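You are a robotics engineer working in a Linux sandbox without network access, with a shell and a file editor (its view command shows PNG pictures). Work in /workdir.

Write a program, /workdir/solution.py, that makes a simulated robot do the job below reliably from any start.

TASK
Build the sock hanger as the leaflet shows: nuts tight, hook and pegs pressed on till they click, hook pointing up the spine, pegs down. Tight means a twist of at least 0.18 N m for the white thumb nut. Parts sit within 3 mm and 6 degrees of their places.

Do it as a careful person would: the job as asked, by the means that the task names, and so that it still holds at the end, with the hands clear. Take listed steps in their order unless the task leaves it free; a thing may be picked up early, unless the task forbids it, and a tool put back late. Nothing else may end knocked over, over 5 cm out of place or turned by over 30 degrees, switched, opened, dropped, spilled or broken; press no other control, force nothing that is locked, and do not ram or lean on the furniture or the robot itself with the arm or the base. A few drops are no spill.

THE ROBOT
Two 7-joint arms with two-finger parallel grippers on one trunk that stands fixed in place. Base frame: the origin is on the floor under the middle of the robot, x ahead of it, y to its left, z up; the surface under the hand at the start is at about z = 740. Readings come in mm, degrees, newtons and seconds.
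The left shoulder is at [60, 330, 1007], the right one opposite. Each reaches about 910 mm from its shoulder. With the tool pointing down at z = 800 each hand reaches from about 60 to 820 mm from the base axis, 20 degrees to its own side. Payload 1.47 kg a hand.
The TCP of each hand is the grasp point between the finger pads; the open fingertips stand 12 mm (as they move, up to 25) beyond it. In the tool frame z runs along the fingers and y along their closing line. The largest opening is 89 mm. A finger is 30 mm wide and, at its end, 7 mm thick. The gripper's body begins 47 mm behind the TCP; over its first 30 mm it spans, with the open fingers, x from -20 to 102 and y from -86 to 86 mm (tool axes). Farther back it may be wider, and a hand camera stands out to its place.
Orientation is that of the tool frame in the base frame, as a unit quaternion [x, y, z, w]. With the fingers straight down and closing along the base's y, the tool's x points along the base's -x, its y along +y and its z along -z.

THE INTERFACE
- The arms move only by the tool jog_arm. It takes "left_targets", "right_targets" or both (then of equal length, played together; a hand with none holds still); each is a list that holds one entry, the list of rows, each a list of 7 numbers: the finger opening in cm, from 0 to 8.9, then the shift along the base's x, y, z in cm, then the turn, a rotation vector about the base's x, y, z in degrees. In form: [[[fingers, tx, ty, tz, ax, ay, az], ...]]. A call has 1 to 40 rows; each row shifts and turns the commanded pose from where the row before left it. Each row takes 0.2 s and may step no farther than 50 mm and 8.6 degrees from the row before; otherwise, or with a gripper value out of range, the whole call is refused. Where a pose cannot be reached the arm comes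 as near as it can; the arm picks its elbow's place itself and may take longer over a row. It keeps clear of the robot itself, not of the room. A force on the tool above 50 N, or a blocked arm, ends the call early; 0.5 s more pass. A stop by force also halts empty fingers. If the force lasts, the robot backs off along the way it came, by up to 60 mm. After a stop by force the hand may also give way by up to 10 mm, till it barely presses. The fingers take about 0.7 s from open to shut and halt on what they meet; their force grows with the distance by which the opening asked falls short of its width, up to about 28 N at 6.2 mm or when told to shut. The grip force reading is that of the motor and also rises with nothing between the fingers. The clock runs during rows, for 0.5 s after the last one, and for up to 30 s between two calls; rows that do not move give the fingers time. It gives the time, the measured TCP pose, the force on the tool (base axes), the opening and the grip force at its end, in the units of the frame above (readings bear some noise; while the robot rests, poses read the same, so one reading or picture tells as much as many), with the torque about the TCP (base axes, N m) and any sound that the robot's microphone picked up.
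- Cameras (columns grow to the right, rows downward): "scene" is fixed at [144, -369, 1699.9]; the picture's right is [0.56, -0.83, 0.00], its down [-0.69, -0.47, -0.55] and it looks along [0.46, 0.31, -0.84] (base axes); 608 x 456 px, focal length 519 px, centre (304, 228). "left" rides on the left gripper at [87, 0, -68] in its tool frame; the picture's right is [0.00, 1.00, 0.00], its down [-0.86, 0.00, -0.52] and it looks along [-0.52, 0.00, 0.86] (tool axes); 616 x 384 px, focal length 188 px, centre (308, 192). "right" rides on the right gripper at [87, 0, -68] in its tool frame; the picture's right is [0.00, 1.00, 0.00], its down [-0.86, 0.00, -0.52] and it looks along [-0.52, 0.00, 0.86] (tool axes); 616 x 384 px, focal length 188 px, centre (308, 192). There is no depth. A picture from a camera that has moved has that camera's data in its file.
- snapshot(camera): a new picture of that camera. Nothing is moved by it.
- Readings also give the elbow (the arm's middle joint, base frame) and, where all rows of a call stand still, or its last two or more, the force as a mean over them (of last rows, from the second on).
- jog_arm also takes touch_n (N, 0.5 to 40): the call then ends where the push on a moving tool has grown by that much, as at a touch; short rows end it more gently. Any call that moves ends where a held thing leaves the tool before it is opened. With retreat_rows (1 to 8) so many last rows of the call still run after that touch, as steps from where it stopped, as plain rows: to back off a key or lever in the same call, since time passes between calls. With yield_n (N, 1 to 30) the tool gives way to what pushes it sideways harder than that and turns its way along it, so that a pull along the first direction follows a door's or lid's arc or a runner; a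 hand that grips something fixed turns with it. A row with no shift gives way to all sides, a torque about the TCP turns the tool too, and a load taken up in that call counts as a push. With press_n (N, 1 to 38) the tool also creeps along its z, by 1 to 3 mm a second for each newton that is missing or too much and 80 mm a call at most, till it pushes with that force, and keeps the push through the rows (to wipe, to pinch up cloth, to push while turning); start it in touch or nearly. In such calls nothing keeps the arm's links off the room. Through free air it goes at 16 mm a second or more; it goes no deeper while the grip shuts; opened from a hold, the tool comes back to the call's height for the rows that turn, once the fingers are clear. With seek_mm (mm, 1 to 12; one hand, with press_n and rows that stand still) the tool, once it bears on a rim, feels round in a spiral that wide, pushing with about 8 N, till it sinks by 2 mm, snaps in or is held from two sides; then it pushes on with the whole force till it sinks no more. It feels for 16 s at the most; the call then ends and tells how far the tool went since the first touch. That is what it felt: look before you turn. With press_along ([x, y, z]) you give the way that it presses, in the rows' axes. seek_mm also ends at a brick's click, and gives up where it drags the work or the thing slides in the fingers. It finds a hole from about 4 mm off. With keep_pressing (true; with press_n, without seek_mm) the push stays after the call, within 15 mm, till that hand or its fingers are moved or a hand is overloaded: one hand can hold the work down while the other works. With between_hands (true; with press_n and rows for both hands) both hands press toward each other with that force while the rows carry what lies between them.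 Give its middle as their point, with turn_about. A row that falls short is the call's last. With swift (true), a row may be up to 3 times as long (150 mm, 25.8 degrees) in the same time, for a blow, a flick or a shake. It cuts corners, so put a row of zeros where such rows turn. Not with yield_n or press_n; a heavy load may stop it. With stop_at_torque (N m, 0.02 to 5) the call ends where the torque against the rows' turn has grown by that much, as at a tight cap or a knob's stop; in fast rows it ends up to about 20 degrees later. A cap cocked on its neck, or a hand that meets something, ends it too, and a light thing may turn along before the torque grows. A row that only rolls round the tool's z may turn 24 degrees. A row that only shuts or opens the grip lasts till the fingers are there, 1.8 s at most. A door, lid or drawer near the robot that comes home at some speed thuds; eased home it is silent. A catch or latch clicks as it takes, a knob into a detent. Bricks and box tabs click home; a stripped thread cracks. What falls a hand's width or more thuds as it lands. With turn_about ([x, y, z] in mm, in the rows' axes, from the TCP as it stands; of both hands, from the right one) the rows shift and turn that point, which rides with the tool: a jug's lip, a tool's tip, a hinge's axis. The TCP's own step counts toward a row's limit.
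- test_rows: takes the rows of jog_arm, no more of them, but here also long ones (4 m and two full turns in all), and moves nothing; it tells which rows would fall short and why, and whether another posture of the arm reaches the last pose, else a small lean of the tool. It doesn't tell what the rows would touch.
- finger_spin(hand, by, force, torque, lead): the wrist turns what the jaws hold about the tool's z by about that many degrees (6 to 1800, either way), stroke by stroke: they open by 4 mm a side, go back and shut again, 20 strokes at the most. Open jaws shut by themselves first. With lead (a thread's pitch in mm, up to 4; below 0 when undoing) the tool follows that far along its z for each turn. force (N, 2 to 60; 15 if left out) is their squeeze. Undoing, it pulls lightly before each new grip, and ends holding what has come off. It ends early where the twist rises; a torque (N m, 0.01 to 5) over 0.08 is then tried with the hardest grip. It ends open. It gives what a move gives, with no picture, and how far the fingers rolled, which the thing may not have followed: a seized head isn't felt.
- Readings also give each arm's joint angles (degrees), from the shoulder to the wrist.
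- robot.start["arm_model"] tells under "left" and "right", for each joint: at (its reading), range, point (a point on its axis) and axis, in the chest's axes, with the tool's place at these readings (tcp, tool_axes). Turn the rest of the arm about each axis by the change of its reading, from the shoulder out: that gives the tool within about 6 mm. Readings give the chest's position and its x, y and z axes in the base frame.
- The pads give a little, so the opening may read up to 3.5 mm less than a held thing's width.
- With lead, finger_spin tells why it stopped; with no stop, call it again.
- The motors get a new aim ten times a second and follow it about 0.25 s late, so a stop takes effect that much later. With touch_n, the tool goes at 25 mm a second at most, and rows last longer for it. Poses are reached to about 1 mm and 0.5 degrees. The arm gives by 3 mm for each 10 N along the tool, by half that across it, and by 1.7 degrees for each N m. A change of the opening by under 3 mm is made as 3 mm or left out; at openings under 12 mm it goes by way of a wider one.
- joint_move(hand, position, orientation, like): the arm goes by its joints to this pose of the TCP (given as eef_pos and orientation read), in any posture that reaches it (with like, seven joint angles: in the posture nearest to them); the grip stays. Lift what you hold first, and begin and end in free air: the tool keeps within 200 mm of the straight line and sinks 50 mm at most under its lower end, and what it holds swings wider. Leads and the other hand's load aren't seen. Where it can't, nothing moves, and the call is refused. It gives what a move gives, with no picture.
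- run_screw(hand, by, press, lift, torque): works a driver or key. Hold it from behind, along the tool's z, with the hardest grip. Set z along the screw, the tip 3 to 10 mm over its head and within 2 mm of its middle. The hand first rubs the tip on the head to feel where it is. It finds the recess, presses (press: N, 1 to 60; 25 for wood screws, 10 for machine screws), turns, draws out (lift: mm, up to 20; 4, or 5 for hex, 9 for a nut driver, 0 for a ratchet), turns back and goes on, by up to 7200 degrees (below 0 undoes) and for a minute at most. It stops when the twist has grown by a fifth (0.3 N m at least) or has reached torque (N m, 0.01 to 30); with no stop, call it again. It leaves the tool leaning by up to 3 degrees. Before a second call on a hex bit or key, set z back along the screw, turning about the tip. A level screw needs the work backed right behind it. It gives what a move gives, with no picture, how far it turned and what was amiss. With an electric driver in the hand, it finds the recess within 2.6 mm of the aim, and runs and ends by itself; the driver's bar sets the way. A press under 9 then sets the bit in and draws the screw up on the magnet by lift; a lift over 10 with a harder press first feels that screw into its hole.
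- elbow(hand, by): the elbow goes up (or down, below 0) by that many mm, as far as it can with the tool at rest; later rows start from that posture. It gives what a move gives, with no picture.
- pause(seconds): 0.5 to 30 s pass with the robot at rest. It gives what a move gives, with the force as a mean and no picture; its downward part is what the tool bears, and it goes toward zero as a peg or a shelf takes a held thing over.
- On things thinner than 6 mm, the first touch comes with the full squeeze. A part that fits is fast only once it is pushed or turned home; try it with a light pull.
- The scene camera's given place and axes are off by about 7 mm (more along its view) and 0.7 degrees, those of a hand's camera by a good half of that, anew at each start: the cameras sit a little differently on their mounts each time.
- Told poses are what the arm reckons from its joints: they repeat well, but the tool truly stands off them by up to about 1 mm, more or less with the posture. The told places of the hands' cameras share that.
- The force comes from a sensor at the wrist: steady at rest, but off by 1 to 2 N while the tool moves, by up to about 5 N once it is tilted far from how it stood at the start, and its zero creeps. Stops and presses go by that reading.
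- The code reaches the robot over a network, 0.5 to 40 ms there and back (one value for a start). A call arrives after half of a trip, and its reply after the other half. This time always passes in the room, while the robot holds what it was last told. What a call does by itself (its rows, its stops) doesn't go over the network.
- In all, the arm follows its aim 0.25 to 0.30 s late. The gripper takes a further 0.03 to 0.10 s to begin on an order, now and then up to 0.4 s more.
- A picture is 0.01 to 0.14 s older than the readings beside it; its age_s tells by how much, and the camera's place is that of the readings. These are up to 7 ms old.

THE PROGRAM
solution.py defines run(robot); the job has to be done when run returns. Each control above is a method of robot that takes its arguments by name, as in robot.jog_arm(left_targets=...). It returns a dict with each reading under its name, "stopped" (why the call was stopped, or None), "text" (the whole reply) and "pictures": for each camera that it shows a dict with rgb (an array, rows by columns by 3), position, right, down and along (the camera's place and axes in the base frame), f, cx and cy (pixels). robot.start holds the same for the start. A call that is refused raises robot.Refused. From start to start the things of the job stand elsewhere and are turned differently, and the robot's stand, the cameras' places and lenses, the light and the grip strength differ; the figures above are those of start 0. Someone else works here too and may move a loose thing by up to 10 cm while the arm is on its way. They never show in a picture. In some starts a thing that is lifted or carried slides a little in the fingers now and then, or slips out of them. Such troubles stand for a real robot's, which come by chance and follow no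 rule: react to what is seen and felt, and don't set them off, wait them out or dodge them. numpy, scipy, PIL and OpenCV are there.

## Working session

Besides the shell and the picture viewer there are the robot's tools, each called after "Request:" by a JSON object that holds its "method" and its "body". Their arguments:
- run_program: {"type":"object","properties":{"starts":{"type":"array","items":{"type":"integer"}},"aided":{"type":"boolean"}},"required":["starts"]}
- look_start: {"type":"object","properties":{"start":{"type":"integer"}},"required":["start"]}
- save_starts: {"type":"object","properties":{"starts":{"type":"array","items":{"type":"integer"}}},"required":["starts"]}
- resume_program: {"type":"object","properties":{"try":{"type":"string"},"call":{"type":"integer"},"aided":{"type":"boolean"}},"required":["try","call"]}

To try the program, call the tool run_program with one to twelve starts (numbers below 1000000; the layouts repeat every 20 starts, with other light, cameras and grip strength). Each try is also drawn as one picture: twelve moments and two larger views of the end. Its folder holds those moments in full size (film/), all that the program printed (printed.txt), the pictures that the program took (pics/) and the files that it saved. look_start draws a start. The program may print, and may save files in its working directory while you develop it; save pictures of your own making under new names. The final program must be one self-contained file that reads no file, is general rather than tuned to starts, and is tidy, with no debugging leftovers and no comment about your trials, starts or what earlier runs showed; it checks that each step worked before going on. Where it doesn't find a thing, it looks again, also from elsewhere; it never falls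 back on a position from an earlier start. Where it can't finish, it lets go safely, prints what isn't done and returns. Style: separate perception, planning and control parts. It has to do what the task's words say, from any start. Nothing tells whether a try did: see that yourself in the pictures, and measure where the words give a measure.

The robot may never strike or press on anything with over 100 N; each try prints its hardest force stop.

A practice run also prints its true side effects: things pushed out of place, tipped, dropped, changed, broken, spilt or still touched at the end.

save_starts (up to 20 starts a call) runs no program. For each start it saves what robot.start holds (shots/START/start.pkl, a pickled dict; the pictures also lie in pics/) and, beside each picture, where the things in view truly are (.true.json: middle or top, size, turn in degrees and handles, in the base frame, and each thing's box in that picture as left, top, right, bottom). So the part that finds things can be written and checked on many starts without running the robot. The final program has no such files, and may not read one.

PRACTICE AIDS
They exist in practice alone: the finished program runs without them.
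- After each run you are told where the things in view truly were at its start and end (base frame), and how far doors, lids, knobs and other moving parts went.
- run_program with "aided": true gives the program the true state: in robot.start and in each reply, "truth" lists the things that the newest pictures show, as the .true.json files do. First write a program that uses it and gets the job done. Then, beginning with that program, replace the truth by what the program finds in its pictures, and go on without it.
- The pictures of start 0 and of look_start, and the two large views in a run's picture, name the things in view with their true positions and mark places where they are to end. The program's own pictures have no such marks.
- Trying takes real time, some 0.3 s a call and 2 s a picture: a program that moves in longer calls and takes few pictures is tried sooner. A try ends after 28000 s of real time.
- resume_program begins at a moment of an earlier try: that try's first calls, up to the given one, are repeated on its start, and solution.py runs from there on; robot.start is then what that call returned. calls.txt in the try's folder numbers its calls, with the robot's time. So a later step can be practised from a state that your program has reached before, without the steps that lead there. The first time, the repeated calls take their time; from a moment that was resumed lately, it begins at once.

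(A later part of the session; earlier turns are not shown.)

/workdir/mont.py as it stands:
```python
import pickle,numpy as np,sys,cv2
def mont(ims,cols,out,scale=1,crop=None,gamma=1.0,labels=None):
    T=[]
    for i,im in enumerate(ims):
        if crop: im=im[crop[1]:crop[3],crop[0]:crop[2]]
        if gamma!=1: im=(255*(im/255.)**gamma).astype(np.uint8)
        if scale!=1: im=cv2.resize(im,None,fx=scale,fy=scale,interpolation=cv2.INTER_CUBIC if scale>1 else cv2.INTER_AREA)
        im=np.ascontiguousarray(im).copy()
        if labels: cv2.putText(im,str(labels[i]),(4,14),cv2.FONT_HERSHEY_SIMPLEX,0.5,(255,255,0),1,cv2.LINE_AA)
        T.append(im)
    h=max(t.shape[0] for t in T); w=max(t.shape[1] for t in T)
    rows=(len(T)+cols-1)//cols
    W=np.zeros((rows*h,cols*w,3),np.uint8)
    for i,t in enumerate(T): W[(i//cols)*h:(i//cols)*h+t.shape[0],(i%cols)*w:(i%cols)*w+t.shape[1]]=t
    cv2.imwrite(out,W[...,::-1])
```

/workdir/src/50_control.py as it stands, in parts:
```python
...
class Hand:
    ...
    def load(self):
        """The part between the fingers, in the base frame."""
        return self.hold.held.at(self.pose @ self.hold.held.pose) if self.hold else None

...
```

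Request:
{"method": "run_program", "body": {"starts": [1,2,4,6,9,10,11,13,14,15,17,19], "aided": true}}

```text
start 1: the program ran to its end; ended at 1256 s after 562 calls; force stops 0; side effects: pressed on door frame with the arm or base; picture: runs/016_start1/film.png
truly, at the start (base frame, mm): white hanger spine middle [608.0, 177.0, 763.0], turned -32.0 degrees; short teal bar middle [569.0, 458.0, 757.0], turned -63.0 degrees; long teal bar middle [706.0, 282.0, 757.0], turned 92.0 degrees; white thumb nut middle [519.0, 298.0, 759.0], turned 25.0 degrees; pink hanger peg middle [732.0, -73.0, 746.0], turned -177.0 degrees; pink hanger peg middle [669.0, -89.0, 756.0], turned -90.0 degrees; pink hanger peg middle [669.0, -141.0, 756.0], turned -90.0 degrees; pink hanger peg middle [655.0, -241.0, 752.0], turned 107.0 degrees; white thumb nut middle [437.0, 235.0, 759.0], turned -102.0 degrees; pink hanger peg middle [554.0, -16.0, 756.0], turned 73.0 degrees; pink hanger peg middle [563.0, -100.0, 756.0], turned 93.0 degrees; pink hanger peg middle [525.0, -169.0, 756.0], turned 8.0 degrees; pink hanger peg middle [499.0, -286.0, 746.0], turned 123.0 degrees; pink hanger peg middle [473.0, -37.0, 756.0], turned -90.0 degrees; pink hanger peg middle [390.0, -145.0, 748.0], turned -74.0 degrees; white hanger hook middle [466.0, 100.0, 758.0], turned 119.0 degrees
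truly, at the end (base frame, mm): white hanger spine middle [562.0, 29.0, 764.0], turned -92.0 degrees; short teal bar middle [582.0, 28.0, 757.0], turned -92.0 degrees; long teal bar middle [494.0, 31.0, 757.0], turned -92.0 degrees; white thumb nut middle [588.0, 28.0, 773.0], turned 53.0 degrees; pink hanger peg middle [456.0, -52.0, 756.0], turned -93.0 degrees; pink hanger peg middle [548.0, 78.0, 756.0], turned -93.0 degrees; pink hanger peg middle [542.0, -75.0, 756.0], turned -92.0 degrees; pink hanger peg middle [655.0, -242.0, 746.0], turned 97.0 degrees; white thumb nut middle [500.0, 31.0, 773.0], turned -115.0 degrees; pink hanger peg middle [551.0, 133.0, 756.0], turned -92.0 degrees; pink hanger peg middle [463.0, 166.0, 756.0], turned -91.0 degrees; pink hanger peg middle [545.0, -19.0, 756.0], turned -92.0 degrees; pink hanger peg middle [458.0, -4.0, 756.0], turned -91.0 degrees; pink hanger peg middle [462.0, 118.0, 756.0], turned -93.0 degrees; pink hanger peg middle [460.0, 70.0, 756.0], turned -96.0 degrees; white hanger hook middle [663.0, 26.0, 758.0], turned -92.0 degrees
hook: the part does not lie right in its seat
hook: the part does not lie right in its seat
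hook: the part does not lie right in its seat
peg 5 of the long bar: the right hand was stopped in row 16 (right hand): the arm was blocked (forearm on something outside); the commanded pose is now the measured one
peg 6 of the long bar: the right hand was stopped in row 17 (right hand): the arm was blocked (forearm on something outside); the commanded pose is now the measured one
peg 6 of the long bar: the right hand was stopped in row 2 (right hand): the arm was blocked (forearm on something outside); the commanded pose is now the measured one
peg 6 of the long bar: the right hand was stopped in row 3 (right hand): the arm was blocked (forearm on something outside); the commanded pose is now the measured one
peg 6 of the long bar: the right hand was stopped in row 3 (right hand): the arm was blocked (forearm on something outside); the commanded pose is now the measured one
Not done: peg 6 of the long bar
t 1256.4 cpu 83

start 2: the program ran to its end; ended at 1288 s after 593 calls; force stops 0; side effects: none; picture: runs/016_start2/film.png
truly, at the start (base frame, mm): white hanger spine middle [670.0, 76.0, 763.0], turned -156.0 degrees; short teal bar middle [624.0, 529.0, 757.0], turned 2.0 degrees; long teal bar middle [565.0, 432.0, 757.0], turned 0.0 degrees; white thumb nut middle [399.0, 91.0, 751.0], turned 93.0 degrees; pink hanger peg middle [758.0, -82.0, 746.0], turned 150.0 degrees; pink hanger peg middle [618.0, -272.0, 746.0], turned 121.0 degrees; pink hanger peg middle [483.0, -231.0, 756.0], turned 167.0 degrees; pink hanger peg middle [653.0, -202.0, 756.0], turned 88.0 degrees; white thumb nut middle [700.0, 232.0, 759.0], turned 28.0 degrees; pink hanger peg middle [559.0, -12.0, 756.0], turned 17.0 degrees; pink hanger peg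 middle [526.0, -248.0, 750.0], turned 7.0 degrees; pink hanger peg middle [492.0, -137.0, 756.0], turned 81.0 degrees; pink hanger peg middle [556.0, -107.0, 756.0], turned 12.0 degrees; pink hanger peg middle [484.0, -17.0, 756.0], turned -15.0 degrees; pink hanger peg middle [395.0, -147.0, 750.0], turned -88.0 degrees; white hanger hook middle [594.0, 314.0, 758.0], turned 70.0 degrees
truly, at the end (base frame, mm): white hanger spine middle [563.0, -4.0, 764.0], turned -96.0 degrees; short teal bar middle [583.0, -6.0, 757.0], turned -96.0 degrees; long teal bar middle [495.0, 3.0, 757.0], turned -93.0 degrees; white thumb nut middle [501.0, 2.0, 773.0], turned 62.0 degrees; pink hanger peg middle [452.0, -129.0, 756.0], turned -93.0 degrees; pink hanger peg middle [465.0, 90.0, 756.0], turned -94.0 degrees; pink hanger peg middle [458.0, -31.0, 756.0], turned -93.0 degrees; pink hanger peg middle [468.0, 138.0, 756.0], turned -93.0 degrees; white thumb nut middle [589.0, -7.0, 773.0], turned 25.0 degrees; pink hanger peg middle [543.0, -50.0, 756.0], turned -96.0 degrees; pink hanger peg middle [455.0, -80.0, 756.0], turned -92.0 degrees; pink hanger peg middle [553.0, 45.0, 756.0], turned -96.0 degrees; pink hanger peg middle [559.0, 101.0, 756.0], turned -96.0 degrees; pink hanger peg middle [537.0, -105.0, 756.0], turned -96.0 degrees; pink hanger peg middle [462.0, 41.0, 756.0], turned -93.0 degrees; white hanger hook middle [664.0, -14.0, 758.0], turned -94.0 degrees
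short bar: the left hand was stopped in row 8 (left hand): the held thing left the tool; the commanded pose is now the measured one
hook: the part does not lie right in its seat
The sock hanger is built.
t 1288.2 cpu 89

start 4: the program ran to its end; ended at 130 s after 73 calls; force stops 0; side effects: none; picture: runs/016_start4/film.png
truly, at the start (base frame, mm): white hanger spine middle [597.0, 296.0, 763.0], turned -28.0 degrees; short teal bar middle [522.0, 524.0, 757.0], turned 10.0 degrees; long teal bar middle [613.0, 432.0, 757.0], turned 1.0 degrees; white thumb nut middle [514.0, 84.0, 759.0], turned 128.0 degrees; pink hanger peg middle [802.0, -119.0, 750.0], turned 78.0 degrees; pink hanger peg middle [536.0, -239.0, 754.0], turned -2.0 degrees; pink hanger peg middle [723.0, -78.0, 756.0], turned -8.0 degrees; pink hanger peg middle [727.0, -192.0, 756.0], turned -89.0 degrees; white thumb nut middle [730.0, 149.0, 759.0], turned -119.0 degrees; pink hanger peg middle [645.0, -19.0, 756.0], turned -69.0 degrees; pink hanger peg middle [566.0, -133.0, 756.0], turned -12.0 degrees; pink hanger peg middle [726.0, -288.0, 746.0], turned 107.0 degrees; pink hanger peg middle [468.0, -162.0, 756.0], turned 100.0 degrees; pink hanger peg middle [504.0, -29.0, 756.0], turned -82.0 degrees; pink hanger peg middle [634.0, -209.0, 756.0], turned 12.0 degrees; white hanger hook middle [746.0, 266.0, 758.0], turned -120.0 degrees
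truly, at the end (base frame, mm): white hanger spine middle [597.0, 296.0, 763.0], turned -28.0 degrees; short teal bar middle [522.0, 524.0, 757.0], turned 10.0 degrees; long teal bar middle [613.0, 432.0, 757.0], turned 1.0 degrees; white thumb nut middle [514.0, 84.0, 759.0], turned 128.0 degrees; pink hanger peg middle [802.0, -119.0, 750.0], turned 78.0 degrees; pink hanger peg middle [536.0, -239.0, 754.0], turned -2.0 degrees; pink hanger peg middle [723.0, -78.0, 756.0], turned -8.0 degrees; pink hanger peg middle [727.0, -192.0, 756.0], turned -89.0 degrees; white thumb nut middle [730.0, 149.0, 759.0], turned -119.0 degrees; pink hanger peg middle [645.0, -19.0, 756.0], turned -69.0 degrees; pink hanger peg middle [566.0, -133.0, 756.0], turned -12.0 degrees; pink hanger peg middle [726.0, -288.0, 746.0], turned 107.0 degrees; pink hanger peg middle [468.0, -162.0, 756.0], turned 100.0 degrees; pink hanger peg middle [504.0, -29.0, 756.0], turned -82.0 degrees; pink hanger peg middle [634.0, -209.0, 756.0], turned 12.0 degrees; white hanger hook middle [746.0, 266.0, 758.0], turned -120.0 degrees
bench: the right hand was stopped in row 2 (right hand): the arm was blocked; the commanded pose is now the measured one
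bench: the right hand was stopped in row 2 (right hand): the arm was blocked; the commanded pose is now the measured one
bench: the right hand was stopped in row 3 (right hand): the arm was blocked; the commanded pose is now the measured one
bench: the right hand was stopped in row 2 (right hand): the arm was blocked; the commanded pose is now the measured one
bench: the right hand was stopped in row 2 (right hand): the arm was blocked; the commanded pose is now the measured one
bench: the right hand was stopped in row 3 (right hand): the arm was blocked; the commanded pose is now the measured one
Not done: spine, short bar, long bar, nut of the long bar, nut of the short bar, hook, peg 1 of the short bar, peg 2 of the short bar, peg 3 of the short bar, peg 4 of the short bar, peg 1 of the long bar, peg 2 of the long bar, peg 3 of the long bar, peg 4 of the long bar, peg 5 of the long bar, peg 6 of the long bar
t 129.9 cpu 26

start 6: the program ran to its end; ended at 821 s after 300 calls; force stops 0; side effects: none; picture: runs/016_start6/film.png
truly, at the start (base frame, mm): white hanger spine middle [678.0, 151.0, 763.0], turned 26.0 degrees; short teal bar middle [613.0, 419.0, 757.0], turned -24.0 degrees; long teal bar middle [436.0, 252.0, 755.0], turned 94.0 degrees; white thumb nut middle [543.0, 136.0, 759.0], turned 130.0 degrees; pink hanger peg middle [766.0, -63.0, 756.0], turned 104.0 degrees; pink hanger peg middle [720.0, -204.0, 756.0], turned -173.0 degrees; pink hanger peg middle [701.0, -417.0, 746.0], turned -65.0 degrees; pink hanger peg middle [496.0, -394.0, 746.0], turned -94.0 degrees; white thumb nut middle [702.0, 312.0, 759.0], turned -107.0 degrees; pink hanger peg middle [568.0, -119.0, 756.0], turned 9.0 degrees; pink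 hanger peg middle [486.0, -246.0, 756.0], turned 177.0 degrees; pink hanger peg middle [539.0, -277.0, 756.0], turned -13.0 degrees; pink hanger peg middle [616.0, -273.0, 756.0], turned 89.0 degrees; pink hanger peg middle [458.0, -119.0, 755.0], turned -116.0 degrees; pink hanger peg middle [647.0, -142.0, 756.0], turned -63.0 degrees; white hanger hook middle [553.0, -28.0, 758.0], turned 79.0 degrees
truly, at the end (base frame, mm): white hanger spine middle [616.0, 4.0, 764.0], turned -95.0 degrees; short teal bar middle [636.0, 3.0, 757.0], turned -95.0 degrees; long teal bar middle [548.0, 9.0, 757.0], turned -93.0 degrees; white thumb nut middle [554.0, 9.0, 773.0], turned 13.0 degrees; pink hanger peg middle [767.0, -63.0, 756.0], turned 104.0 degrees; pink hanger peg middle [720.0, -204.0, 756.0], turned -172.0 degrees; pink hanger peg middle [701.0, -417.0, 746.0], turned -65.0 degrees; pink hanger peg middle [496.0, -394.0, 746.0], turned -94.0 degrees; white thumb nut middle [642.0, 2.0, 773.0], turned -56.0 degrees; pink hanger peg middle [572.0, -196.0, 756.0], turned -90.0 degrees; pink hanger peg middle [487.0, -246.0, 756.0], turned 177.0 degrees; pink hanger peg middle [540.0, -278.0, 756.0], turned -13.0 degrees; pink hanger peg middle [617.0, -273.0, 756.0], turned 89.0 degrees; pink hanger peg middle [454.0, -119.0, 754.0], turned -119.0 degrees; pink hanger peg middle [647.0, -142.0, 756.0], turned -63.0 degrees; white hanger hook middle [717.0, -3.0, 759.0], turned -94.0 degrees
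hook: the part does not lie right in its seat
hook: the part does not lie right in its seat
hook: the part does not lie right in its seat
hook: the part does not lie right in its seat
Not done: hook, peg 1 of the short bar, peg 2 of the short bar, peg 3 of the short bar, peg 4 of the short bar, peg 1 of the long bar, peg 2 of the long bar, peg 3 of the long bar, peg 4 of the long bar, peg 5 of the long bar, peg 6 of the long bar
t 821.0 cpu 65

start 9: the program ran to its end; ended at 1224 s after 568 calls; force stops 0; side effects: hanger peg0 is still touched; picture: runs/016_start9/film.png
truly, at the start (base frame, mm): white hanger spine middle [534.0, 98.0, 763.0], turned 119.0 degrees; short teal bar middle [619.0, 484.0, 757.0], turned 174.0 degrees; long teal bar middle [608.0, 375.0, 757.0], turned 1.0 degrees; white thumb nut middle [594.0, 247.0, 759.0], turned 141.0 degrees; pink hanger peg middle [862.0, -142.0, 746.0], turned 149.0 degrees; pink hanger peg middle [607.0, -309.0, 748.0], turned 0.0 degrees; pink hanger peg middle [647.0, -103.0, 756.0], turned 0.0 degrees; pink hanger peg middle [623.0, -197.0, 756.0], turned 54.0 degrees; white thumb nut middle [603.0, 299.0, 759.0], turned -85.0 degrees; pink hanger peg middle [586.0, -80.0, 756.0], turned -2.0 degrees; pink hanger peg middle [537.0, -204.0, 756.0], turned 34.0 degrees; pink hanger peg middle [435.0, -177.0, 748.0], turned -54.0 degrees; pink hanger peg middle [712.0, -263.0, 756.0], turned -50.0 degrees; pink hanger peg middle [527.0, -69.0, 756.0], turned -55.0 degrees; pink hanger peg middle [526.0, -290.0, 756.0], turned -160.0 degrees; white hanger hook middle [723.0, 149.0, 758.0], turned 66.0 degrees
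truly, at the end (base frame, mm): white hanger spine middle [615.0, -7.0, 764.0], turned -90.0 degrees; short teal bar middle [636.0, -8.0, 757.0], turned -90.0 degrees; long teal bar middle [547.0, -8.0, 757.0], turned -87.0 degrees; white thumb nut middle [553.0, -8.0, 773.0], turned -160.0 degrees; pink hanger peg middle [676.0, -106.0, 810.0], turned -164.0 degrees; pink hanger peg middle [517.0, -95.0, 756.0], turned -87.0 degrees; pink hanger peg middle [600.0, 40.0, 756.0], turned -89.0 degrees; pink hanger peg middle [601.0, -111.0, 756.0], turned -90.0 degrees; white thumb nut middle [641.0, -7.0, 773.0], turned -125.0 degrees; pink hanger peg middle [600.0, 96.0, 756.0], turned -89.0 degrees; pink hanger peg middle [601.0, -56.0, 756.0], turned -89.0 degrees; pink hanger peg middle [514.0, -45.0, 756.0], turned -89.0 degrees; pink hanger peg middle [506.0, 123.0, 756.0], turned -87.0 degrees; pink hanger peg middle [508.0, 75.0, 756.0], turned -88.0 degrees; pink hanger peg middle [510.0, 27.0, 756.0], turned -89.0 degrees; white hanger hook middle [716.0, -5.0, 758.0], turned -86.0 degrees
short bar: the right hand was stopped in row 3 (right hand): the held thing left the tool; the commanded pose is now the measured one
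long bar: the left hand was stopped in row 8 (left hand): the held thing left the tool; the commanded pose is now the measured one
hook: the part does not lie right in its seat
peg 1 of the long bar: the left hand was stopped in row 4 (left hand): the held thing left the tool; the commanded pose is now the measured one
peg 5 of the long bar: the right hand was stopped in row 24 (right hand): the arm was blocked; the commanded pose is now the measured one
peg 6 of the long bar: the right hand was stopped in row 6 (right hand): the arm was blocked (forearm on something outside); the commanded pose is now the measured one
peg 6 of the long bar: the right hand was stopped in row 3 (right hand): the arm was blocked (forearm on something outside); the commanded pose is now the measured one
peg 6 of the long bar: the right hand was stopped in row 3 (right hand): the arm was blocked (forearm on something outside); the commanded pose is now the measured one
peg 6 of the long bar: the right hand was stopped in row 3 (right hand): the arm was blocked (forearm on something outside); the commanded pose is now the measured one
bench: the right hand was stopped in row 2 (right hand): the arm was blocked (forearm on something outside); the commanded pose is now the measured one
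bench: the right hand was stopped in row 3 (right hand): the arm was blocked (forearm on something outside); the commanded pose is now the measured one
bench: the right hand was stopped in row 3 (right hand): the arm was blocked (forearm on something outside); the commanded pose is now the measured one
bench: the right hand was stopped in row 3 (right hand): the arm was blocked (forearm on something outside); the commanded pose is now the measured one
Not done: peg 6 of the long bar
t 1223.5 cpu 85

start 10: the program ran to its end; ended at 1464 s after 689 calls; force stops 0; side effects: none; picture: runs/016_start10/film.png
truly, at the start (base frame, mm): white hanger spine middle [608.0, -90.0, 763.0], turned 61.0 degrees; short teal bar middle [509.0, 410.0, 754.0], turned 10.0 degrees; long teal bar middle [503.0, 281.0, 757.0], turned 0.0 degrees; white thumb nut middle [368.0, -5.0, 759.0], turned 87.0 degrees; pink hanger peg middle [793.0, -222.0, 746.0], turned -72.0 degrees; pink hanger peg middle [650.0, -223.0, 756.0], turned -113.0 degrees; pink hanger peg middle [632.0, -456.0, 746.0], turned 167.0 degrees; pink hanger peg middle [627.0, -294.0, 756.0], turned -21.0 degrees; white thumb nut middle [383.0, 165.0, 759.0], turned -169.0 degrees; pink hanger peg middle [345.0, -181.0, 748.0], turned -98.0 degrees; pink hanger peg middle [485.0, -460.0, 746.0], turned 18.0 degrees; pink hanger peg middle [415.0, -292.0, 756.0], turned 129.0 degrees; pink hanger peg middle [559.0, -305.0, 756.0], turned -72.0 degrees; pink hanger peg middle [477.0, -192.0, 756.0], turned 168.0 degrees; pink hanger peg middle [335.0, -296.0, 746.0], turned 155.0 degrees; white hanger hook middle [644.0, 173.0, 758.0], turned 82.0 degrees
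truly, at the end (base frame, mm): white hanger spine middle [507.0, 3.0, 764.0], turned -90.0 degrees; short teal bar middle [527.0, 3.0, 757.0], turned -90.0 degrees; long teal bar middle [439.0, 4.0, 757.0], turned -90.0 degrees; white thumb nut middle [533.0, 3.0, 773.0], turned -130.0 degrees; pink hanger peg middle [793.0, -222.0, 746.0], turned -72.0 degrees; pink hanger peg middle [491.0, 50.0, 756.0], turned -89.0 degrees; pink hanger peg middle [404.0, 39.0, 756.0], turned -89.0 degrees; pink hanger peg middle [492.0, -101.0, 756.0], turned -90.0 degrees; white thumb nut middle [445.0, 3.0, 773.0], turned -117.0 degrees; pink hanger peg middle [332.0, -268.0, 751.0], turned -74.0 degrees; pink hanger peg middle [404.0, -32.0, 756.0], turned -91.0 degrees; pink hanger peg middle [404.0, 90.0, 756.0], turned -94.0 degrees; pink hanger peg middle [492.0, -44.0, 756.0], turned -92.0 degrees; pink hanger peg middle [491.0, 106.0, 756.0], turned -89.0 degrees; pink hanger peg middle [403.0, 137.0, 756.0], turned -88.0 degrees; white hanger hook middle [608.0, 2.0, 758.0], turned -91.0 degrees
long bar: the left hand was stopped in row 4 (left hand): the held thing left the tool; the commanded pose is now the measured one
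nut of the long bar: the left hand was stopped in row 3 (left hand): the held thing left the tool; the commanded pose is now the measured one
nut of the short bar: no part gets to the seat
peg 5 of the long bar: the right hand was stopped in row 18 (right hand): the held thing left the tool; the commanded pose is now the measured one
peg 5 of the long bar: no hand can get hold of the part
peg 5 of the long bar: no hand can get hold of the part
peg 5 of the long bar: no hand can get hold of the part
peg 6 of the long bar: no hand can get hold of the part
peg 6 of the long bar: no hand can get hold of the part
peg 6 of the long bar: no hand can get hold of the part
peg 6 of the long bar: no hand can get hold of the part
Not done: peg 5 of the long bar, peg 6 of the long bar
t 1463.6 cpu 150

start 11: the program ran to its end; ended at 1021 s after 477 calls; force stops 0; side effects: none; picture: runs/016_start11/film.png
truly, at the start (base frame, mm): white hanger spine middle [542.0, 230.0, 763.0], turned -5.0 degrees; short teal bar middle [565.0, 497.0, 757.0], turned 0.0 degrees; long teal bar middle [565.0, 432.0, 757.0], turned 0.0 degrees; white thumb nut middle [401.0, 389.0, 753.0], turned 89.0 degrees; pink hanger peg middle [750.0, -34.0, 746.0], turned -12.0 degrees; pink hanger peg middle [669.0, -89.0, 756.0], turned -90.0 degrees; pink hanger peg middle [702.0, -297.0, 746.0], turned 151.0 degrees; pink hanger peg middle [689.0, -227.0, 756.0], turned 89.0 degrees; white thumb nut middle [450.0, 241.0, 759.0], turned -123.0 degrees; pink hanger peg middle [571.0, -37.0, 756.0], turned -90.0 degrees; pink hanger peg middle [587.0, -271.0, 746.0], turned -101.0 degrees; pink hanger peg middle [395.0, -121.0, 750.0], turned -90.0 degrees; pink hanger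 peg middle [673.0, -130.0, 756.0], turned 82.0 degrees; pink hanger peg middle [444.0, -14.0, 756.0], turned 134.0 degrees; pink hanger peg middle [476.0, -122.0, 756.0], turned 11.0 degrees; white hanger hook middle [701.0, 311.0, 758.0], turned 37.0 degrees
truly, at the end (base frame, mm): white hanger spine middle [571.0, -18.0, 764.0], turned -94.0 degrees; short teal bar middle [591.0, -19.0, 757.0], turned -94.0 degrees; long teal bar middle [504.0, -13.0, 757.0], turned -91.0 degrees; white thumb nut middle [597.0, -19.0, 773.0], turned 82.0 degrees; pink hanger peg middle [465.0, -146.0, 756.0], turned -91.0 degrees; pink hanger peg middle [560.0, 31.0, 756.0], turned -94.0 degrees; pink hanger peg middle [471.0, 73.0, 756.0], turned -92.0 degrees; pink hanger peg middle [468.0, -48.0, 756.0], turned -91.0 degrees; white thumb nut middle [510.0, -14.0, 773.0], turned 179.0 degrees; pink hanger peg middle [553.0, -65.0, 756.0], turned -95.0 degrees; pink hanger peg middle [466.0, -97.0, 756.0], turned -92.0 degrees; pink hanger peg middle [469.0, 24.0, 756.0], turned -92.0 degrees; pink hanger peg middle [564.0, 87.0, 756.0], turned -93.0 degrees; pink hanger peg middle [549.0, -120.0, 756.0], turned -95.0 degrees; white hanger hook middle [672.0, -24.0, 758.0], turned -92.0 degrees; black parts board middle [566.0, 158.0, 745.0], turned -90.0 degrees
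The sock hanger is built.
t 1020.6 cpu 72

start 13: the program ran to its end; ended at 1828 s after 941 calls; force stops 0; side effects: none; picture: runs/016_start13/film.png
truly, at the start (base frame, mm): white hanger spine middle [591.0, -23.0, 763.0], turned 100.0 degrees; short teal bar middle [621.0, 356.0, 757.0], turned -1.0 degrees; long teal bar middle [620.0, 291.0, 757.0], turned -1.0 degrees; white thumb nut middle [582.0, 144.0, 759.0], turned 106.0 degrees; pink hanger peg middle [887.0, -321.0, 746.0], turned 154.0 degrees; pink hanger peg middle [550.0, -298.0, 756.0], turned -150.0 degrees; pink hanger peg middle [672.0, -443.0, 746.0], turned 161.0 degrees; pink hanger peg middle [740.0, -430.0, 746.0], turned -25.0 degrees; white thumb nut middle [533.0, 86.0, 759.0], turned -137.0 degrees; pink hanger peg middle [621.0, -179.0, 756.0], turned -91.0 degrees; pink hanger peg middle [558.0, -450.0, 746.0], turned 84.0 degrees; pink hanger peg middle [708.0, -267.0, 756.0], turned -177.0 degrees; pink hanger peg middle [476.0, -317.0, 756.0], turned 86.0 degrees; pink hanger peg middle [501.0, -172.0, 756.0], turned -138.0 degrees; pink hanger peg middle [465.0, -249.0, 756.0], turned 139.0 degrees; white hanger hook middle [699.0, 139.0, 758.0], turned -97.0 degrees
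truly, at the end (base frame, mm): white hanger spine middle [603.0, 0.0, 764.0], turned -91.0 degrees; short teal bar middle [622.0, -1.0, 757.0], turned -92.0 degrees; long teal bar middle [535.0, 2.0, 757.0], turned -94.0 degrees; white thumb nut middle [541.0, 2.0, 773.0], turned -22.0 degrees; pink hanger peg middle [494.0, -81.0, 756.0], turned -93.0 degrees; pink hanger peg middle [584.0, -103.0, 756.0], turned -92.0 degrees; pink hanger peg middle [506.0, 89.0, 756.0], turned -94.0 degrees; pink hanger peg middle [502.0, 41.0, 756.0], turned -95.0 degrees; white thumb nut middle [629.0, -1.0, 773.0], turned -121.0 degrees; pink hanger peg middle [591.0, 103.0, 756.0], turned -89.0 degrees; pink hanger peg middle [497.0, -31.0, 756.0], turned -94.0 degrees; pink hanger peg middle [586.0, -48.0, 756.0], turned -91.0 degrees; pink hanger peg middle [491.0, -130.0, 758.0], turned 88.0 degrees; pink hanger peg middle [589.0, 49.0, 756.0], turned -94.0 degrees; pink hanger peg middle [509.0, 139.0, 756.0], turned -96.0 degrees; white hanger hook middle [704.0, -2.0, 758.0], turned -91.0 degrees
spine: the left hand was stopped in row 22 (left hand): the held thing left the tool; the commanded pose is now the measured one
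peg 2 of the long bar: the right hand was stopped in row 19 (right hand): the held thing left the tool; the commanded pose is now the measured one
peg 4 of the long bar: the right hand was stopped in row 5 (right hand): the held thing left the tool; the commanded pose is now the measured one
peg 6 of the long bar: no part gets to the seat
peg 6 of the long bar: the fingers did not close on the part
peg 6 of the long bar: the part does not click
peg 6 of the long bar: the part does not click
Not done: peg 6 of the long bar
t 1828.2 cpu 135

start 14: the program ran to its end; ended at 1156 s after 504 calls; force stops 0; side effects: none; picture: runs/016_start14/film.png
truly, at the start (base frame, mm): white hanger spine middle [605.0, 182.0, 763.0], turned 1.0 degrees; short teal bar middle [543.0, 434.0, 757.0], turned 12.0 degrees; long teal bar middle [465.0, 332.0, 757.0], turned 0.0 degrees; white thumb nut middle [315.0, 276.0, 759.0], turned 31.0 degrees; pink hanger peg middle [698.0, -282.0, 746.0], turned 43.0 degrees; pink hanger peg middle [372.0, -321.0, 756.0], turned -34.0 degrees; pink hanger peg middle [602.0, -387.0, 746.0], turned 107.0 degrees; pink hanger peg middle [600.0, -296.0, 756.0], turned 147.0 degrees; white thumb nut middle [365.0, 212.0, 759.0], turned 36.0 degrees; pink hanger peg middle [313.0, -127.0, 756.0], turned -176.0 degrees; pink hanger peg middle [297.0, -304.0, 748.0], turned -90.0 degrees; pink hanger peg middle [464.0, -190.0, 756.0], turned -92.0 degrees; pink hanger peg middle [369.0, -243.0, 756.0], turned -35.0 degrees; pink hanger peg middle [483.0, -120.0, 756.0], turned 149.0 degrees; pink hanger peg middle [452.0, -405.0, 746.0], turned 39.0 degrees; white hanger hook middle [468.0, 174.0, 758.0], turned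 63.0 degrees
truly, at the end (base frame, mm): white hanger spine middle [454.0, 2.0, 764.0], turned -92.0 degrees; short teal bar middle [474.0, 0.0, 757.0], turned -92.0 degrees; long teal bar middle [386.0, 4.0, 757.0], turned -89.0 degrees; white thumb nut middle [480.0, 1.0, 773.0], turned -4.0 degrees; pink hanger peg middle [350.0, 88.0, 756.0], turned -90.0 degrees; pink hanger peg middle [435.0, -102.0, 756.0], turned -92.0 degrees; pink hanger peg middle [351.0, -32.0, 756.0], turned -92.0 degrees; pink hanger peg middle [349.0, 137.0, 756.0], turned -89.0 degrees; white thumb nut middle [392.0, 4.0, 773.0], turned 5.0 degrees; pink hanger peg middle [352.0, -81.0, 756.0], turned -91.0 degrees; pink hanger peg middle [352.0, -130.0, 756.0], turned -90.0 degrees; pink hanger peg middle [441.0, 50.0, 756.0], turned -93.0 degrees; pink hanger peg middle [437.0, -46.0, 756.0], turned -92.0 degrees; pink hanger peg middle [443.0, 105.0, 756.0], turned -91.0 degrees; pink hanger peg middle [350.0, 40.0, 756.0], turned -92.0 degrees; white hanger hook middle [555.0, -2.0, 758.0], turned -92.0 degrees
peg 1 of the long bar: the part has shifted in the fingers
The sock hanger is built.
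t 1155.7 cpu 81

start 15: the program ran to its end; ended at 674 s after 286 calls; force stops 0; side effects: none; picture: runs/016_start15/film.png
truly, at the start (base frame, mm): white hanger spine middle [666.0, 134.0, 763.0], turned -114.0 degrees; short teal bar middle [538.0, 541.0, 757.0], turned -20.0 degrees; long teal bar middle [565.0, 432.0, 757.0], turned 0.0 degrees; white thumb nut middle [414.0, 91.0, 759.0], turned -166.0 degrees; pink hanger peg middle [729.0, 17.0, 752.0], turned -14.0 degrees; pink hanger peg middle [669.0, -89.0, 756.0], turned -90.0 degrees; pink hanger peg middle [517.0, -248.0, 746.0], turned -82.0 degrees; pink hanger peg middle [671.0, -248.0, 751.0], turned -38.0 degrees; white thumb nut middle [639.0, 239.0, 759.0], turned -94.0 degrees; pink hanger peg middle [571.0, -37.0, 756.0], turned -90.0 degrees; pink hanger peg middle [436.0, -178.0, 756.0], turned -167.0 degrees; pink hanger peg middle [397.0, -105.0, 748.0], turned -103.0 degrees; pink hanger peg middle [661.0, -157.0, 756.0], turned -19.0 degrees; pink hanger peg middle [480.0, -21.0, 756.0], turned 14.0 degrees; pink hanger peg middle [578.0, -232.0, 756.0], turned -26.0 degrees; white hanger hook middle [429.0, 256.0, 758.0], turned 122.0 degrees
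truly, at the end (base frame, mm): white hanger spine middle [558.0, 0.0, 764.0], turned -91.0 degrees; short teal bar middle [578.0, -1.0, 757.0], turned -91.0 degrees; long teal bar middle [490.0, 1.0, 757.0], turned -90.0 degrees; white thumb nut middle [583.0, 147.0, 759.0], turned -8.0 degrees; pink hanger peg middle [729.0, 18.0, 746.0], turned -5.0 degrees; pink hanger peg middle [669.0, -89.0, 756.0], turned -90.0 degrees; pink hanger peg middle [517.0, -248.0, 746.0], turned -82.0 degrees; pink hanger peg middle [671.0, -248.0, 751.0], turned -39.0 degrees; white thumb nut middle [496.0, 1.0, 773.0], turned 139.0 degrees; pink hanger peg middle [661.0, 90.0, 756.0], turned -90.0 degrees; pink hanger peg middle [436.0, -178.0, 756.0], turned -167.0 degrees; pink hanger peg middle [397.0, -105.0, 748.0], turned -103.0 degrees; pink hanger peg middle [662.0, -157.0, 756.0], turned -19.0 degrees; pink hanger peg middle [542.0, -179.0, 756.0], turned -59.0 degrees; pink hanger peg middle [579.0, -235.0, 755.0], turned -29.0 degrees; white hanger hook middle [429.0, 256.0, 758.0], turned 122.0 degrees
nut of the long bar: the left hand was stopped in row 5 (left hand): the held thing left the tool; the commanded pose is now the measured one
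nut of the short bar: the fingers did not close on the part
nut of the short bar: the left hand falls short
nut of the short bar: the left hand falls short
nut of the short bar: the left hand falls short
Not done: nut of the short bar, hook, peg 1 of the short bar, peg 2 of the short bar, peg 3 of the short bar, peg 4 of the short bar, peg 1 of the long bar, peg 2 of the long bar, peg 3 of the long bar, peg 4 of the long bar, peg 5 of the long bar, peg 6 of the long bar
t 673.7 cpu 71

start 17: the program ran to its end; ended at 746 s after 275 calls; force stops 0; side effects: none; picture: runs/016_start17/film.png
truly, at the start (base frame, mm): white hanger spine middle [438.0, 252.0, 763.0], turned -179.0 degrees; short teal bar middle [414.0, 531.0, 757.0], turned 18.0 degrees; long teal bar middle [465.0, 432.0, 757.0], turned 0.0 degrees; white thumb nut middle [332.0, 147.0, 759.0], turned 30.0 degrees; pink hanger peg middle [615.0, 201.0, 756.0], turned 44.0 degrees; pink hanger peg middle [472.0, -286.0, 746.0], turned -37.0 degrees; pink hanger peg middle [576.0, -321.0, 746.0], turned -133.0 degrees; pink hanger peg middle [521.0, -173.0, 756.0], turned 91.0 degrees; white thumb nut middle [350.0, 242.0, 759.0], turned 163.0 degrees; pink hanger peg middle [421.0, -20.0, 756.0], turned -97.0 degrees; pink hanger peg middle [387.0, -217.0, 756.0], turned 22.0 degrees; pink hanger peg middle [309.0, -133.0, 756.0], turned -63.0 degrees; pink hanger peg middle [391.0, -126.0, 756.0], turned -100.0 degrees; pink hanger peg middle [313.0, -36.0, 756.0], turned -5.0 degrees; pink hanger peg middle [528.0, -224.0, 756.0], turned -91.0 degrees; white hanger hook middle [516.0, 85.0, 758.0], turned 132.0 degrees
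truly, at the end (base frame, mm): white hanger spine middle [457.0, 1.0, 764.0], turned -90.0 degrees; short teal bar middle [477.0, 1.0, 757.0], turned -90.0 degrees; long teal bar middle [389.0, 1.0, 757.0], turned -88.0 degrees; white thumb nut middle [395.0, 1.0, 773.0], turned 110.0 degrees; pink hanger peg middle [616.0, 201.0, 756.0], turned 44.0 degrees; pink hanger peg middle [472.0, -286.0, 746.0], turned -37.0 degrees; pink hanger peg middle [576.0, -321.0, 746.0], turned -133.0 degrees; pink hanger peg middle [522.0, -174.0, 756.0], turned 91.0 degrees; white thumb nut middle [483.0, 1.0, 773.0], turned 119.0 degrees; pink hanger peg middle [556.0, -76.0, 756.0], turned -89.0 degrees; pink hanger peg middle [387.0, -218.0, 756.0], turned 22.0 degrees; pink hanger peg middle [305.0, -133.0, 754.0], turned -60.0 degrees; pink hanger peg middle [436.0, -195.0, 756.0], turned -135.0 degrees; pink hanger peg middle [313.0, -36.0, 756.0], turned -5.0 degrees; pink hanger peg middle [529.0, -224.0, 756.0], turned -91.0 degrees; white hanger hook middle [558.0, 1.0, 759.0], turned -90.0 degrees
hook: the part does not lie right in its seat
hook: the part does not lie right in its seat
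hook: the part does not lie right in its seat
hook: the part does not lie right in its seat
Not done: hook, peg 1 of the short bar, peg 2 of the short bar, peg 3 of the short bar, peg 4 of the short bar, peg 1 of the long bar, peg 2 of the long bar, peg 3 of the long bar, peg 4 of the long bar, peg 5 of the long bar, peg 6 of the long bar
t 746.3 cpu 57

start 19: the program ran to its end; ended at 1093 s after 501 calls; force stops 0; side effects: none; picture: runs/016_start19/film.png
truly, at the start (base frame, mm): white hanger spine middle [736.0, 257.0, 763.0], turned 44.0 degrees; short teal bar middle [715.0, 507.0, 756.0], turned 25.0 degrees; long teal bar middle [625.0, 392.0, 757.0], turned -1.0 degrees; white thumb nut middle [521.0, 262.0, 759.0], turned 134.0 degrees; pink hanger peg middle [769.0, -68.0, 756.0], turned 24.0 degrees; pink hanger peg middle [721.0, -131.0, 756.0], turned -91.0 degrees; pink hanger peg middle [720.0, -183.0, 756.0], turned -91.0 degrees; pink hanger peg middle [618.0, -162.0, 756.0], turned 87.0 degrees; white thumb nut middle [456.0, 295.0, 751.0], turned -146.0 degrees; pink hanger peg middle [624.0, -77.0, 756.0], turned -91.0 degrees; pink hanger peg middle [608.0, -118.0, 756.0], turned 85.0 degrees; pink hanger peg middle [560.0, -359.0, 746.0], turned 26.0 degrees; pink hanger peg middle [633.0, -338.0, 746.0], turned 5.0 degrees; pink hanger peg middle [499.0, -70.0, 756.0], turned -95.0 degrees; pink hanger peg middle [517.0, -257.0, 756.0], turned 168.0 degrees; white hanger hook middle [553.0, 28.0, 758.0], turned -12.0 degrees
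truly, at the end (base frame, mm): white hanger spine middle [599.0, -11.0, 764.0], turned -92.0 degrees; short teal bar middle [619.0, -12.0, 757.0], turned -92.0 degrees; long teal bar middle [531.0, -9.0, 757.0], turned -89.0 degrees; white thumb nut middle [537.0, -9.0, 773.0], turned 159.0 degrees; pink hanger peg middle [497.0, -144.0, 756.0], turned -89.0 degrees; pink hanger peg middle [580.0, -114.0, 756.0], turned -93.0 degrees; pink hanger peg middle [585.0, 38.0, 756.0], turned -93.0 degrees; pink hanger peg middle [497.0, -95.0, 756.0], turned -89.0 degrees; white thumb nut middle [625.0, -12.0, 773.0], turned 163.0 degrees; pink hanger peg middle [587.0, 94.0, 756.0], turned -92.0 degrees; pink hanger peg middle [494.0, 124.0, 756.0], turned -89.0 degrees; pink hanger peg middle [496.0, -45.0, 756.0], turned -91.0 degrees; pink hanger peg middle [496.0, 27.0, 756.0], turned -91.0 degrees; pink hanger peg middle [582.0, -58.0, 756.0], turned -92.0 degrees; pink hanger peg middle [495.0, 76.0, 756.0], turned -90.0 degrees; white hanger hook middle [700.0, -14.0, 758.0], turned -90.0 degrees
The sock hanger is built.
t 1093.3 cpu 79
```

```bash
cd /workdir; grep -B7 -A1 -m1 "was blocked" runs/016_start4/trace.txt | cut -c1-150; echo; grep -B4 -A6 -m1 "was blocked" runs/016_start1/trace.txt | cut -c1-150; echo;  grep -B4 -A3 -m1 "was blocked" runs/016_start9/trace.txt | cut -c1-150; python3 - <<'EOF'
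import pickle
for s in (4,):
    d=pickle.load(open(f'/workdir/shots/{s}/start.pkl','rb'))
    print({k:v for k,v in d.items() if k.startswith('right') and k[6:] in('eef_pos','joint angles','elbow','orientation')})
    m=d['arm_model']['right']; print(m['range'])
EOF
```

```text
   59.0     #30 jog_arm right 5  [727.0,-193.2,832.4] F [-0.3,0.2,0.5] w 0.0    
   59.0     #31 picture 10 right
   62.6     #32 jog_arm right 15  [745.5,-262.6,832.0] F [-0.4,0.2,0.3] w 0.0    
   62.6     #33 picture 11 right
   62.6     = calibrate ((   ) (<long [608,425,757] y1 t0> <short [515,517,757] y11 t0> <spine [590,293,763] y-27 t0> <peg [720,-78,756] y-9 t0> <peg 
   62.6   < calibrate_camera  -> (   ) 
   62.6   > calibrate_camera ( left)
   65.2     #34 jog_arm right 17  [742.8,-262.0,831.6] F [-0.2,0.0,0.4] w 0.0  stopped in row 2 (right hand): the arm was blocked; the commanded pose 
   65.2   ! calibrate_camera the right hand was stopped in row 2 (right hand): the arm was blocked; the commanded pose is now the measured one

 1191.3         #518 picture 87 right
 1191.3       < look_at  ->  
 1191.3       = find_attitude ( <peg [655,-242,746] y98 t2> (  )) -> True merit1.61
 1191.3     < examine  -> None <peg [655,-242,746] y98 t2> err[-0.0,0.0,0.3,0.6]tt0 agr0.55
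 1196.9     #519 jog_arm right 20  [632.6,-237.3,820.0] F [-0.4,-0.7,0.1] w 76.8  stopped in row 16 (right hand): the arm was blocked (forearm on some
 1196.9   ! take the right hand was stopped in row 16 (right hand): the arm was blocked (forearm on something outside); the commanded pose is now the 
 1196.9 ! build the right hand was stopped in row 16 (right hand): the arm was blocked (forearm on something outside); the commanded pose is now the m
 1196.9 > recover ()
 1196.9   #520 picture 88 right
 1196.9 < recover  -> None 
 1196.9 > build ( peg 5 of the long bar)

 1161.8     < grasp  -> None 
 1161.8   < take  -> right 
 1161.8   > lay_down ( right [543.12,-94.31,750.15])
 1161.8     = resting_place ( <peg [606,-309,792] y93 t87> <hold right g1 [606.3,-318.9,761.0]f-87p0 c10.1 relay> [612.0,-12.0,750.1,-89.5] [543.12,-9
 1167.2     #525 jog_arm right 25  [564.3,-216.2,823.4] F [-0.5,0.1,-0.3] w 62.4  stopped in row 24 (right hand): the arm was blocked; the commanded p
 1167.2   ! lay_down the right hand was stopped in row 24 (right hand): the arm was blocked; the commanded pose is now the measured one
 1167.2 ! build the right hand was stopped in row 24 (right hand): the arm was blocked; the commanded pose is now the measured one
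 1167.2 > recover ()
{'right_eef_pos': [457.4, -71.9, 995.0], 'right_orientation': [0.0, 1.0, 0.0, 0.0], 'right_joint angles': [27.5, -0.2, 5.5, 112.5, 0.0, 67.7, -147.0], 'right_elbow': [103.1, -301.9, 1300.0]}
[[-175.0, 175.0], [-116.0, 118.0], [-175.0, 175.0], [-3.0, 181.0], [-175.0, 175.0], [-95.0, 178.0], [-175.0, 175.0]]
```

```bash
cd /workdir && ls runs/016_start1/film | tr '\n' ' '; python3 - <<'EOF'
from mont import *
import glob
F=[sorted(glob.glob(f'runs/016_start{s}/film/*.png')) for s in (1,9,4)]
ims=[cv2.imread([f for f in x if 'scene' in f or 1][11])[...,::-1] for x in F]
mont(ims,3,'v/a.png',scale=.8)
EOF
```

```text
00_0s.png 01_23s.png 02_66s.png 03_101s.png 04_150s.png 05_190s.png 06_274s.png 07_436s.png 08_710s.png 09_909s.png 10_1178s.png 11_1256s.png 
```

View /workdir/v/a.png

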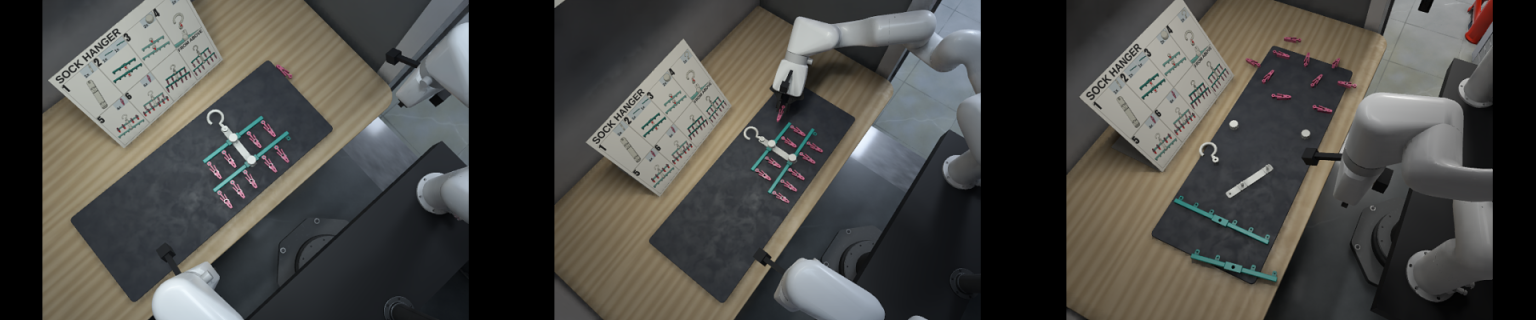

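```bash
cd /workdir; ls; ls -la --time-style=full-iso runs/016_*/trace.txt; wc -l src/*.py
```

```text
base.py
build.sh
dbg_tail.py
dev.py
dimfit.py
exp.py
fit0.pkl
last.sh
mont.py
pics
rect.py
runs
shots
solution.py
src
start0
summ.py
t1.py
t2.py
t3.py
t4.py
t5.py
t6.py
t7.py
t8.py
v
vis.py
xlib.py
-rw-r--r-- 1 agent agent  95851 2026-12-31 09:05:56.154245479 +0000 runs/016_start1/trace.txt
-rw-r--r-- 1 agent agent 106963 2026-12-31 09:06:08.014245980 +0000 runs/016_start10/trace.txt
-rw-r--r-- 1 agent agent  79307 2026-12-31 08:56:12.882220878 +0000 runs/016_start11/trace.txt
-rw-r--r-- 1 agent agent 156667 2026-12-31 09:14:37.671127696 +0000 runs/016_start13/trace.txt
-rw-r--r-- 1 agent agent  81866 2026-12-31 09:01:40.658246904 +0000 runs/016_start14/trace.txt
-rw-r--r-- 1 agent agent  45925 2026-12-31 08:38:26.890175916 +0000 runs/016_start15/trace.txt
-rw-r--r-- 1 agent agent  46157 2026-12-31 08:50:54.726207459 +0000 runs/016_start17/trace.txt
-rw-r--r-- 1 agent agent  82152 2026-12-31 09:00:16.706231162 +0000 runs/016_start19/trace.txt
-rw-r--r-- 1 agent agent  98372 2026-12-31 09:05:29.239348138 +0000 runs/016_start2/trace.txt
-rw-r--r-- 1 agent agent  11570 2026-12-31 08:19:12.934926081 +0000 runs/016_start4/trace.txt
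-rw-r--r-- 1 agent agent  49668 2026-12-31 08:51:12.895985334 +0000 runs/016_start6/trace.txt
-rw-r--r-- 1 agent agent 100626 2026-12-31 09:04:12.451002024 +0000 runs/016_start9/trace.txt
   87 src/00_head.py
   98 src/10_robot.py
  218 src/20_parts.py
  636 src/30_perception.py
  397 src/40_planning.py
  201 src/50_control.py
  320 src/60_job.py
 1957 total
```

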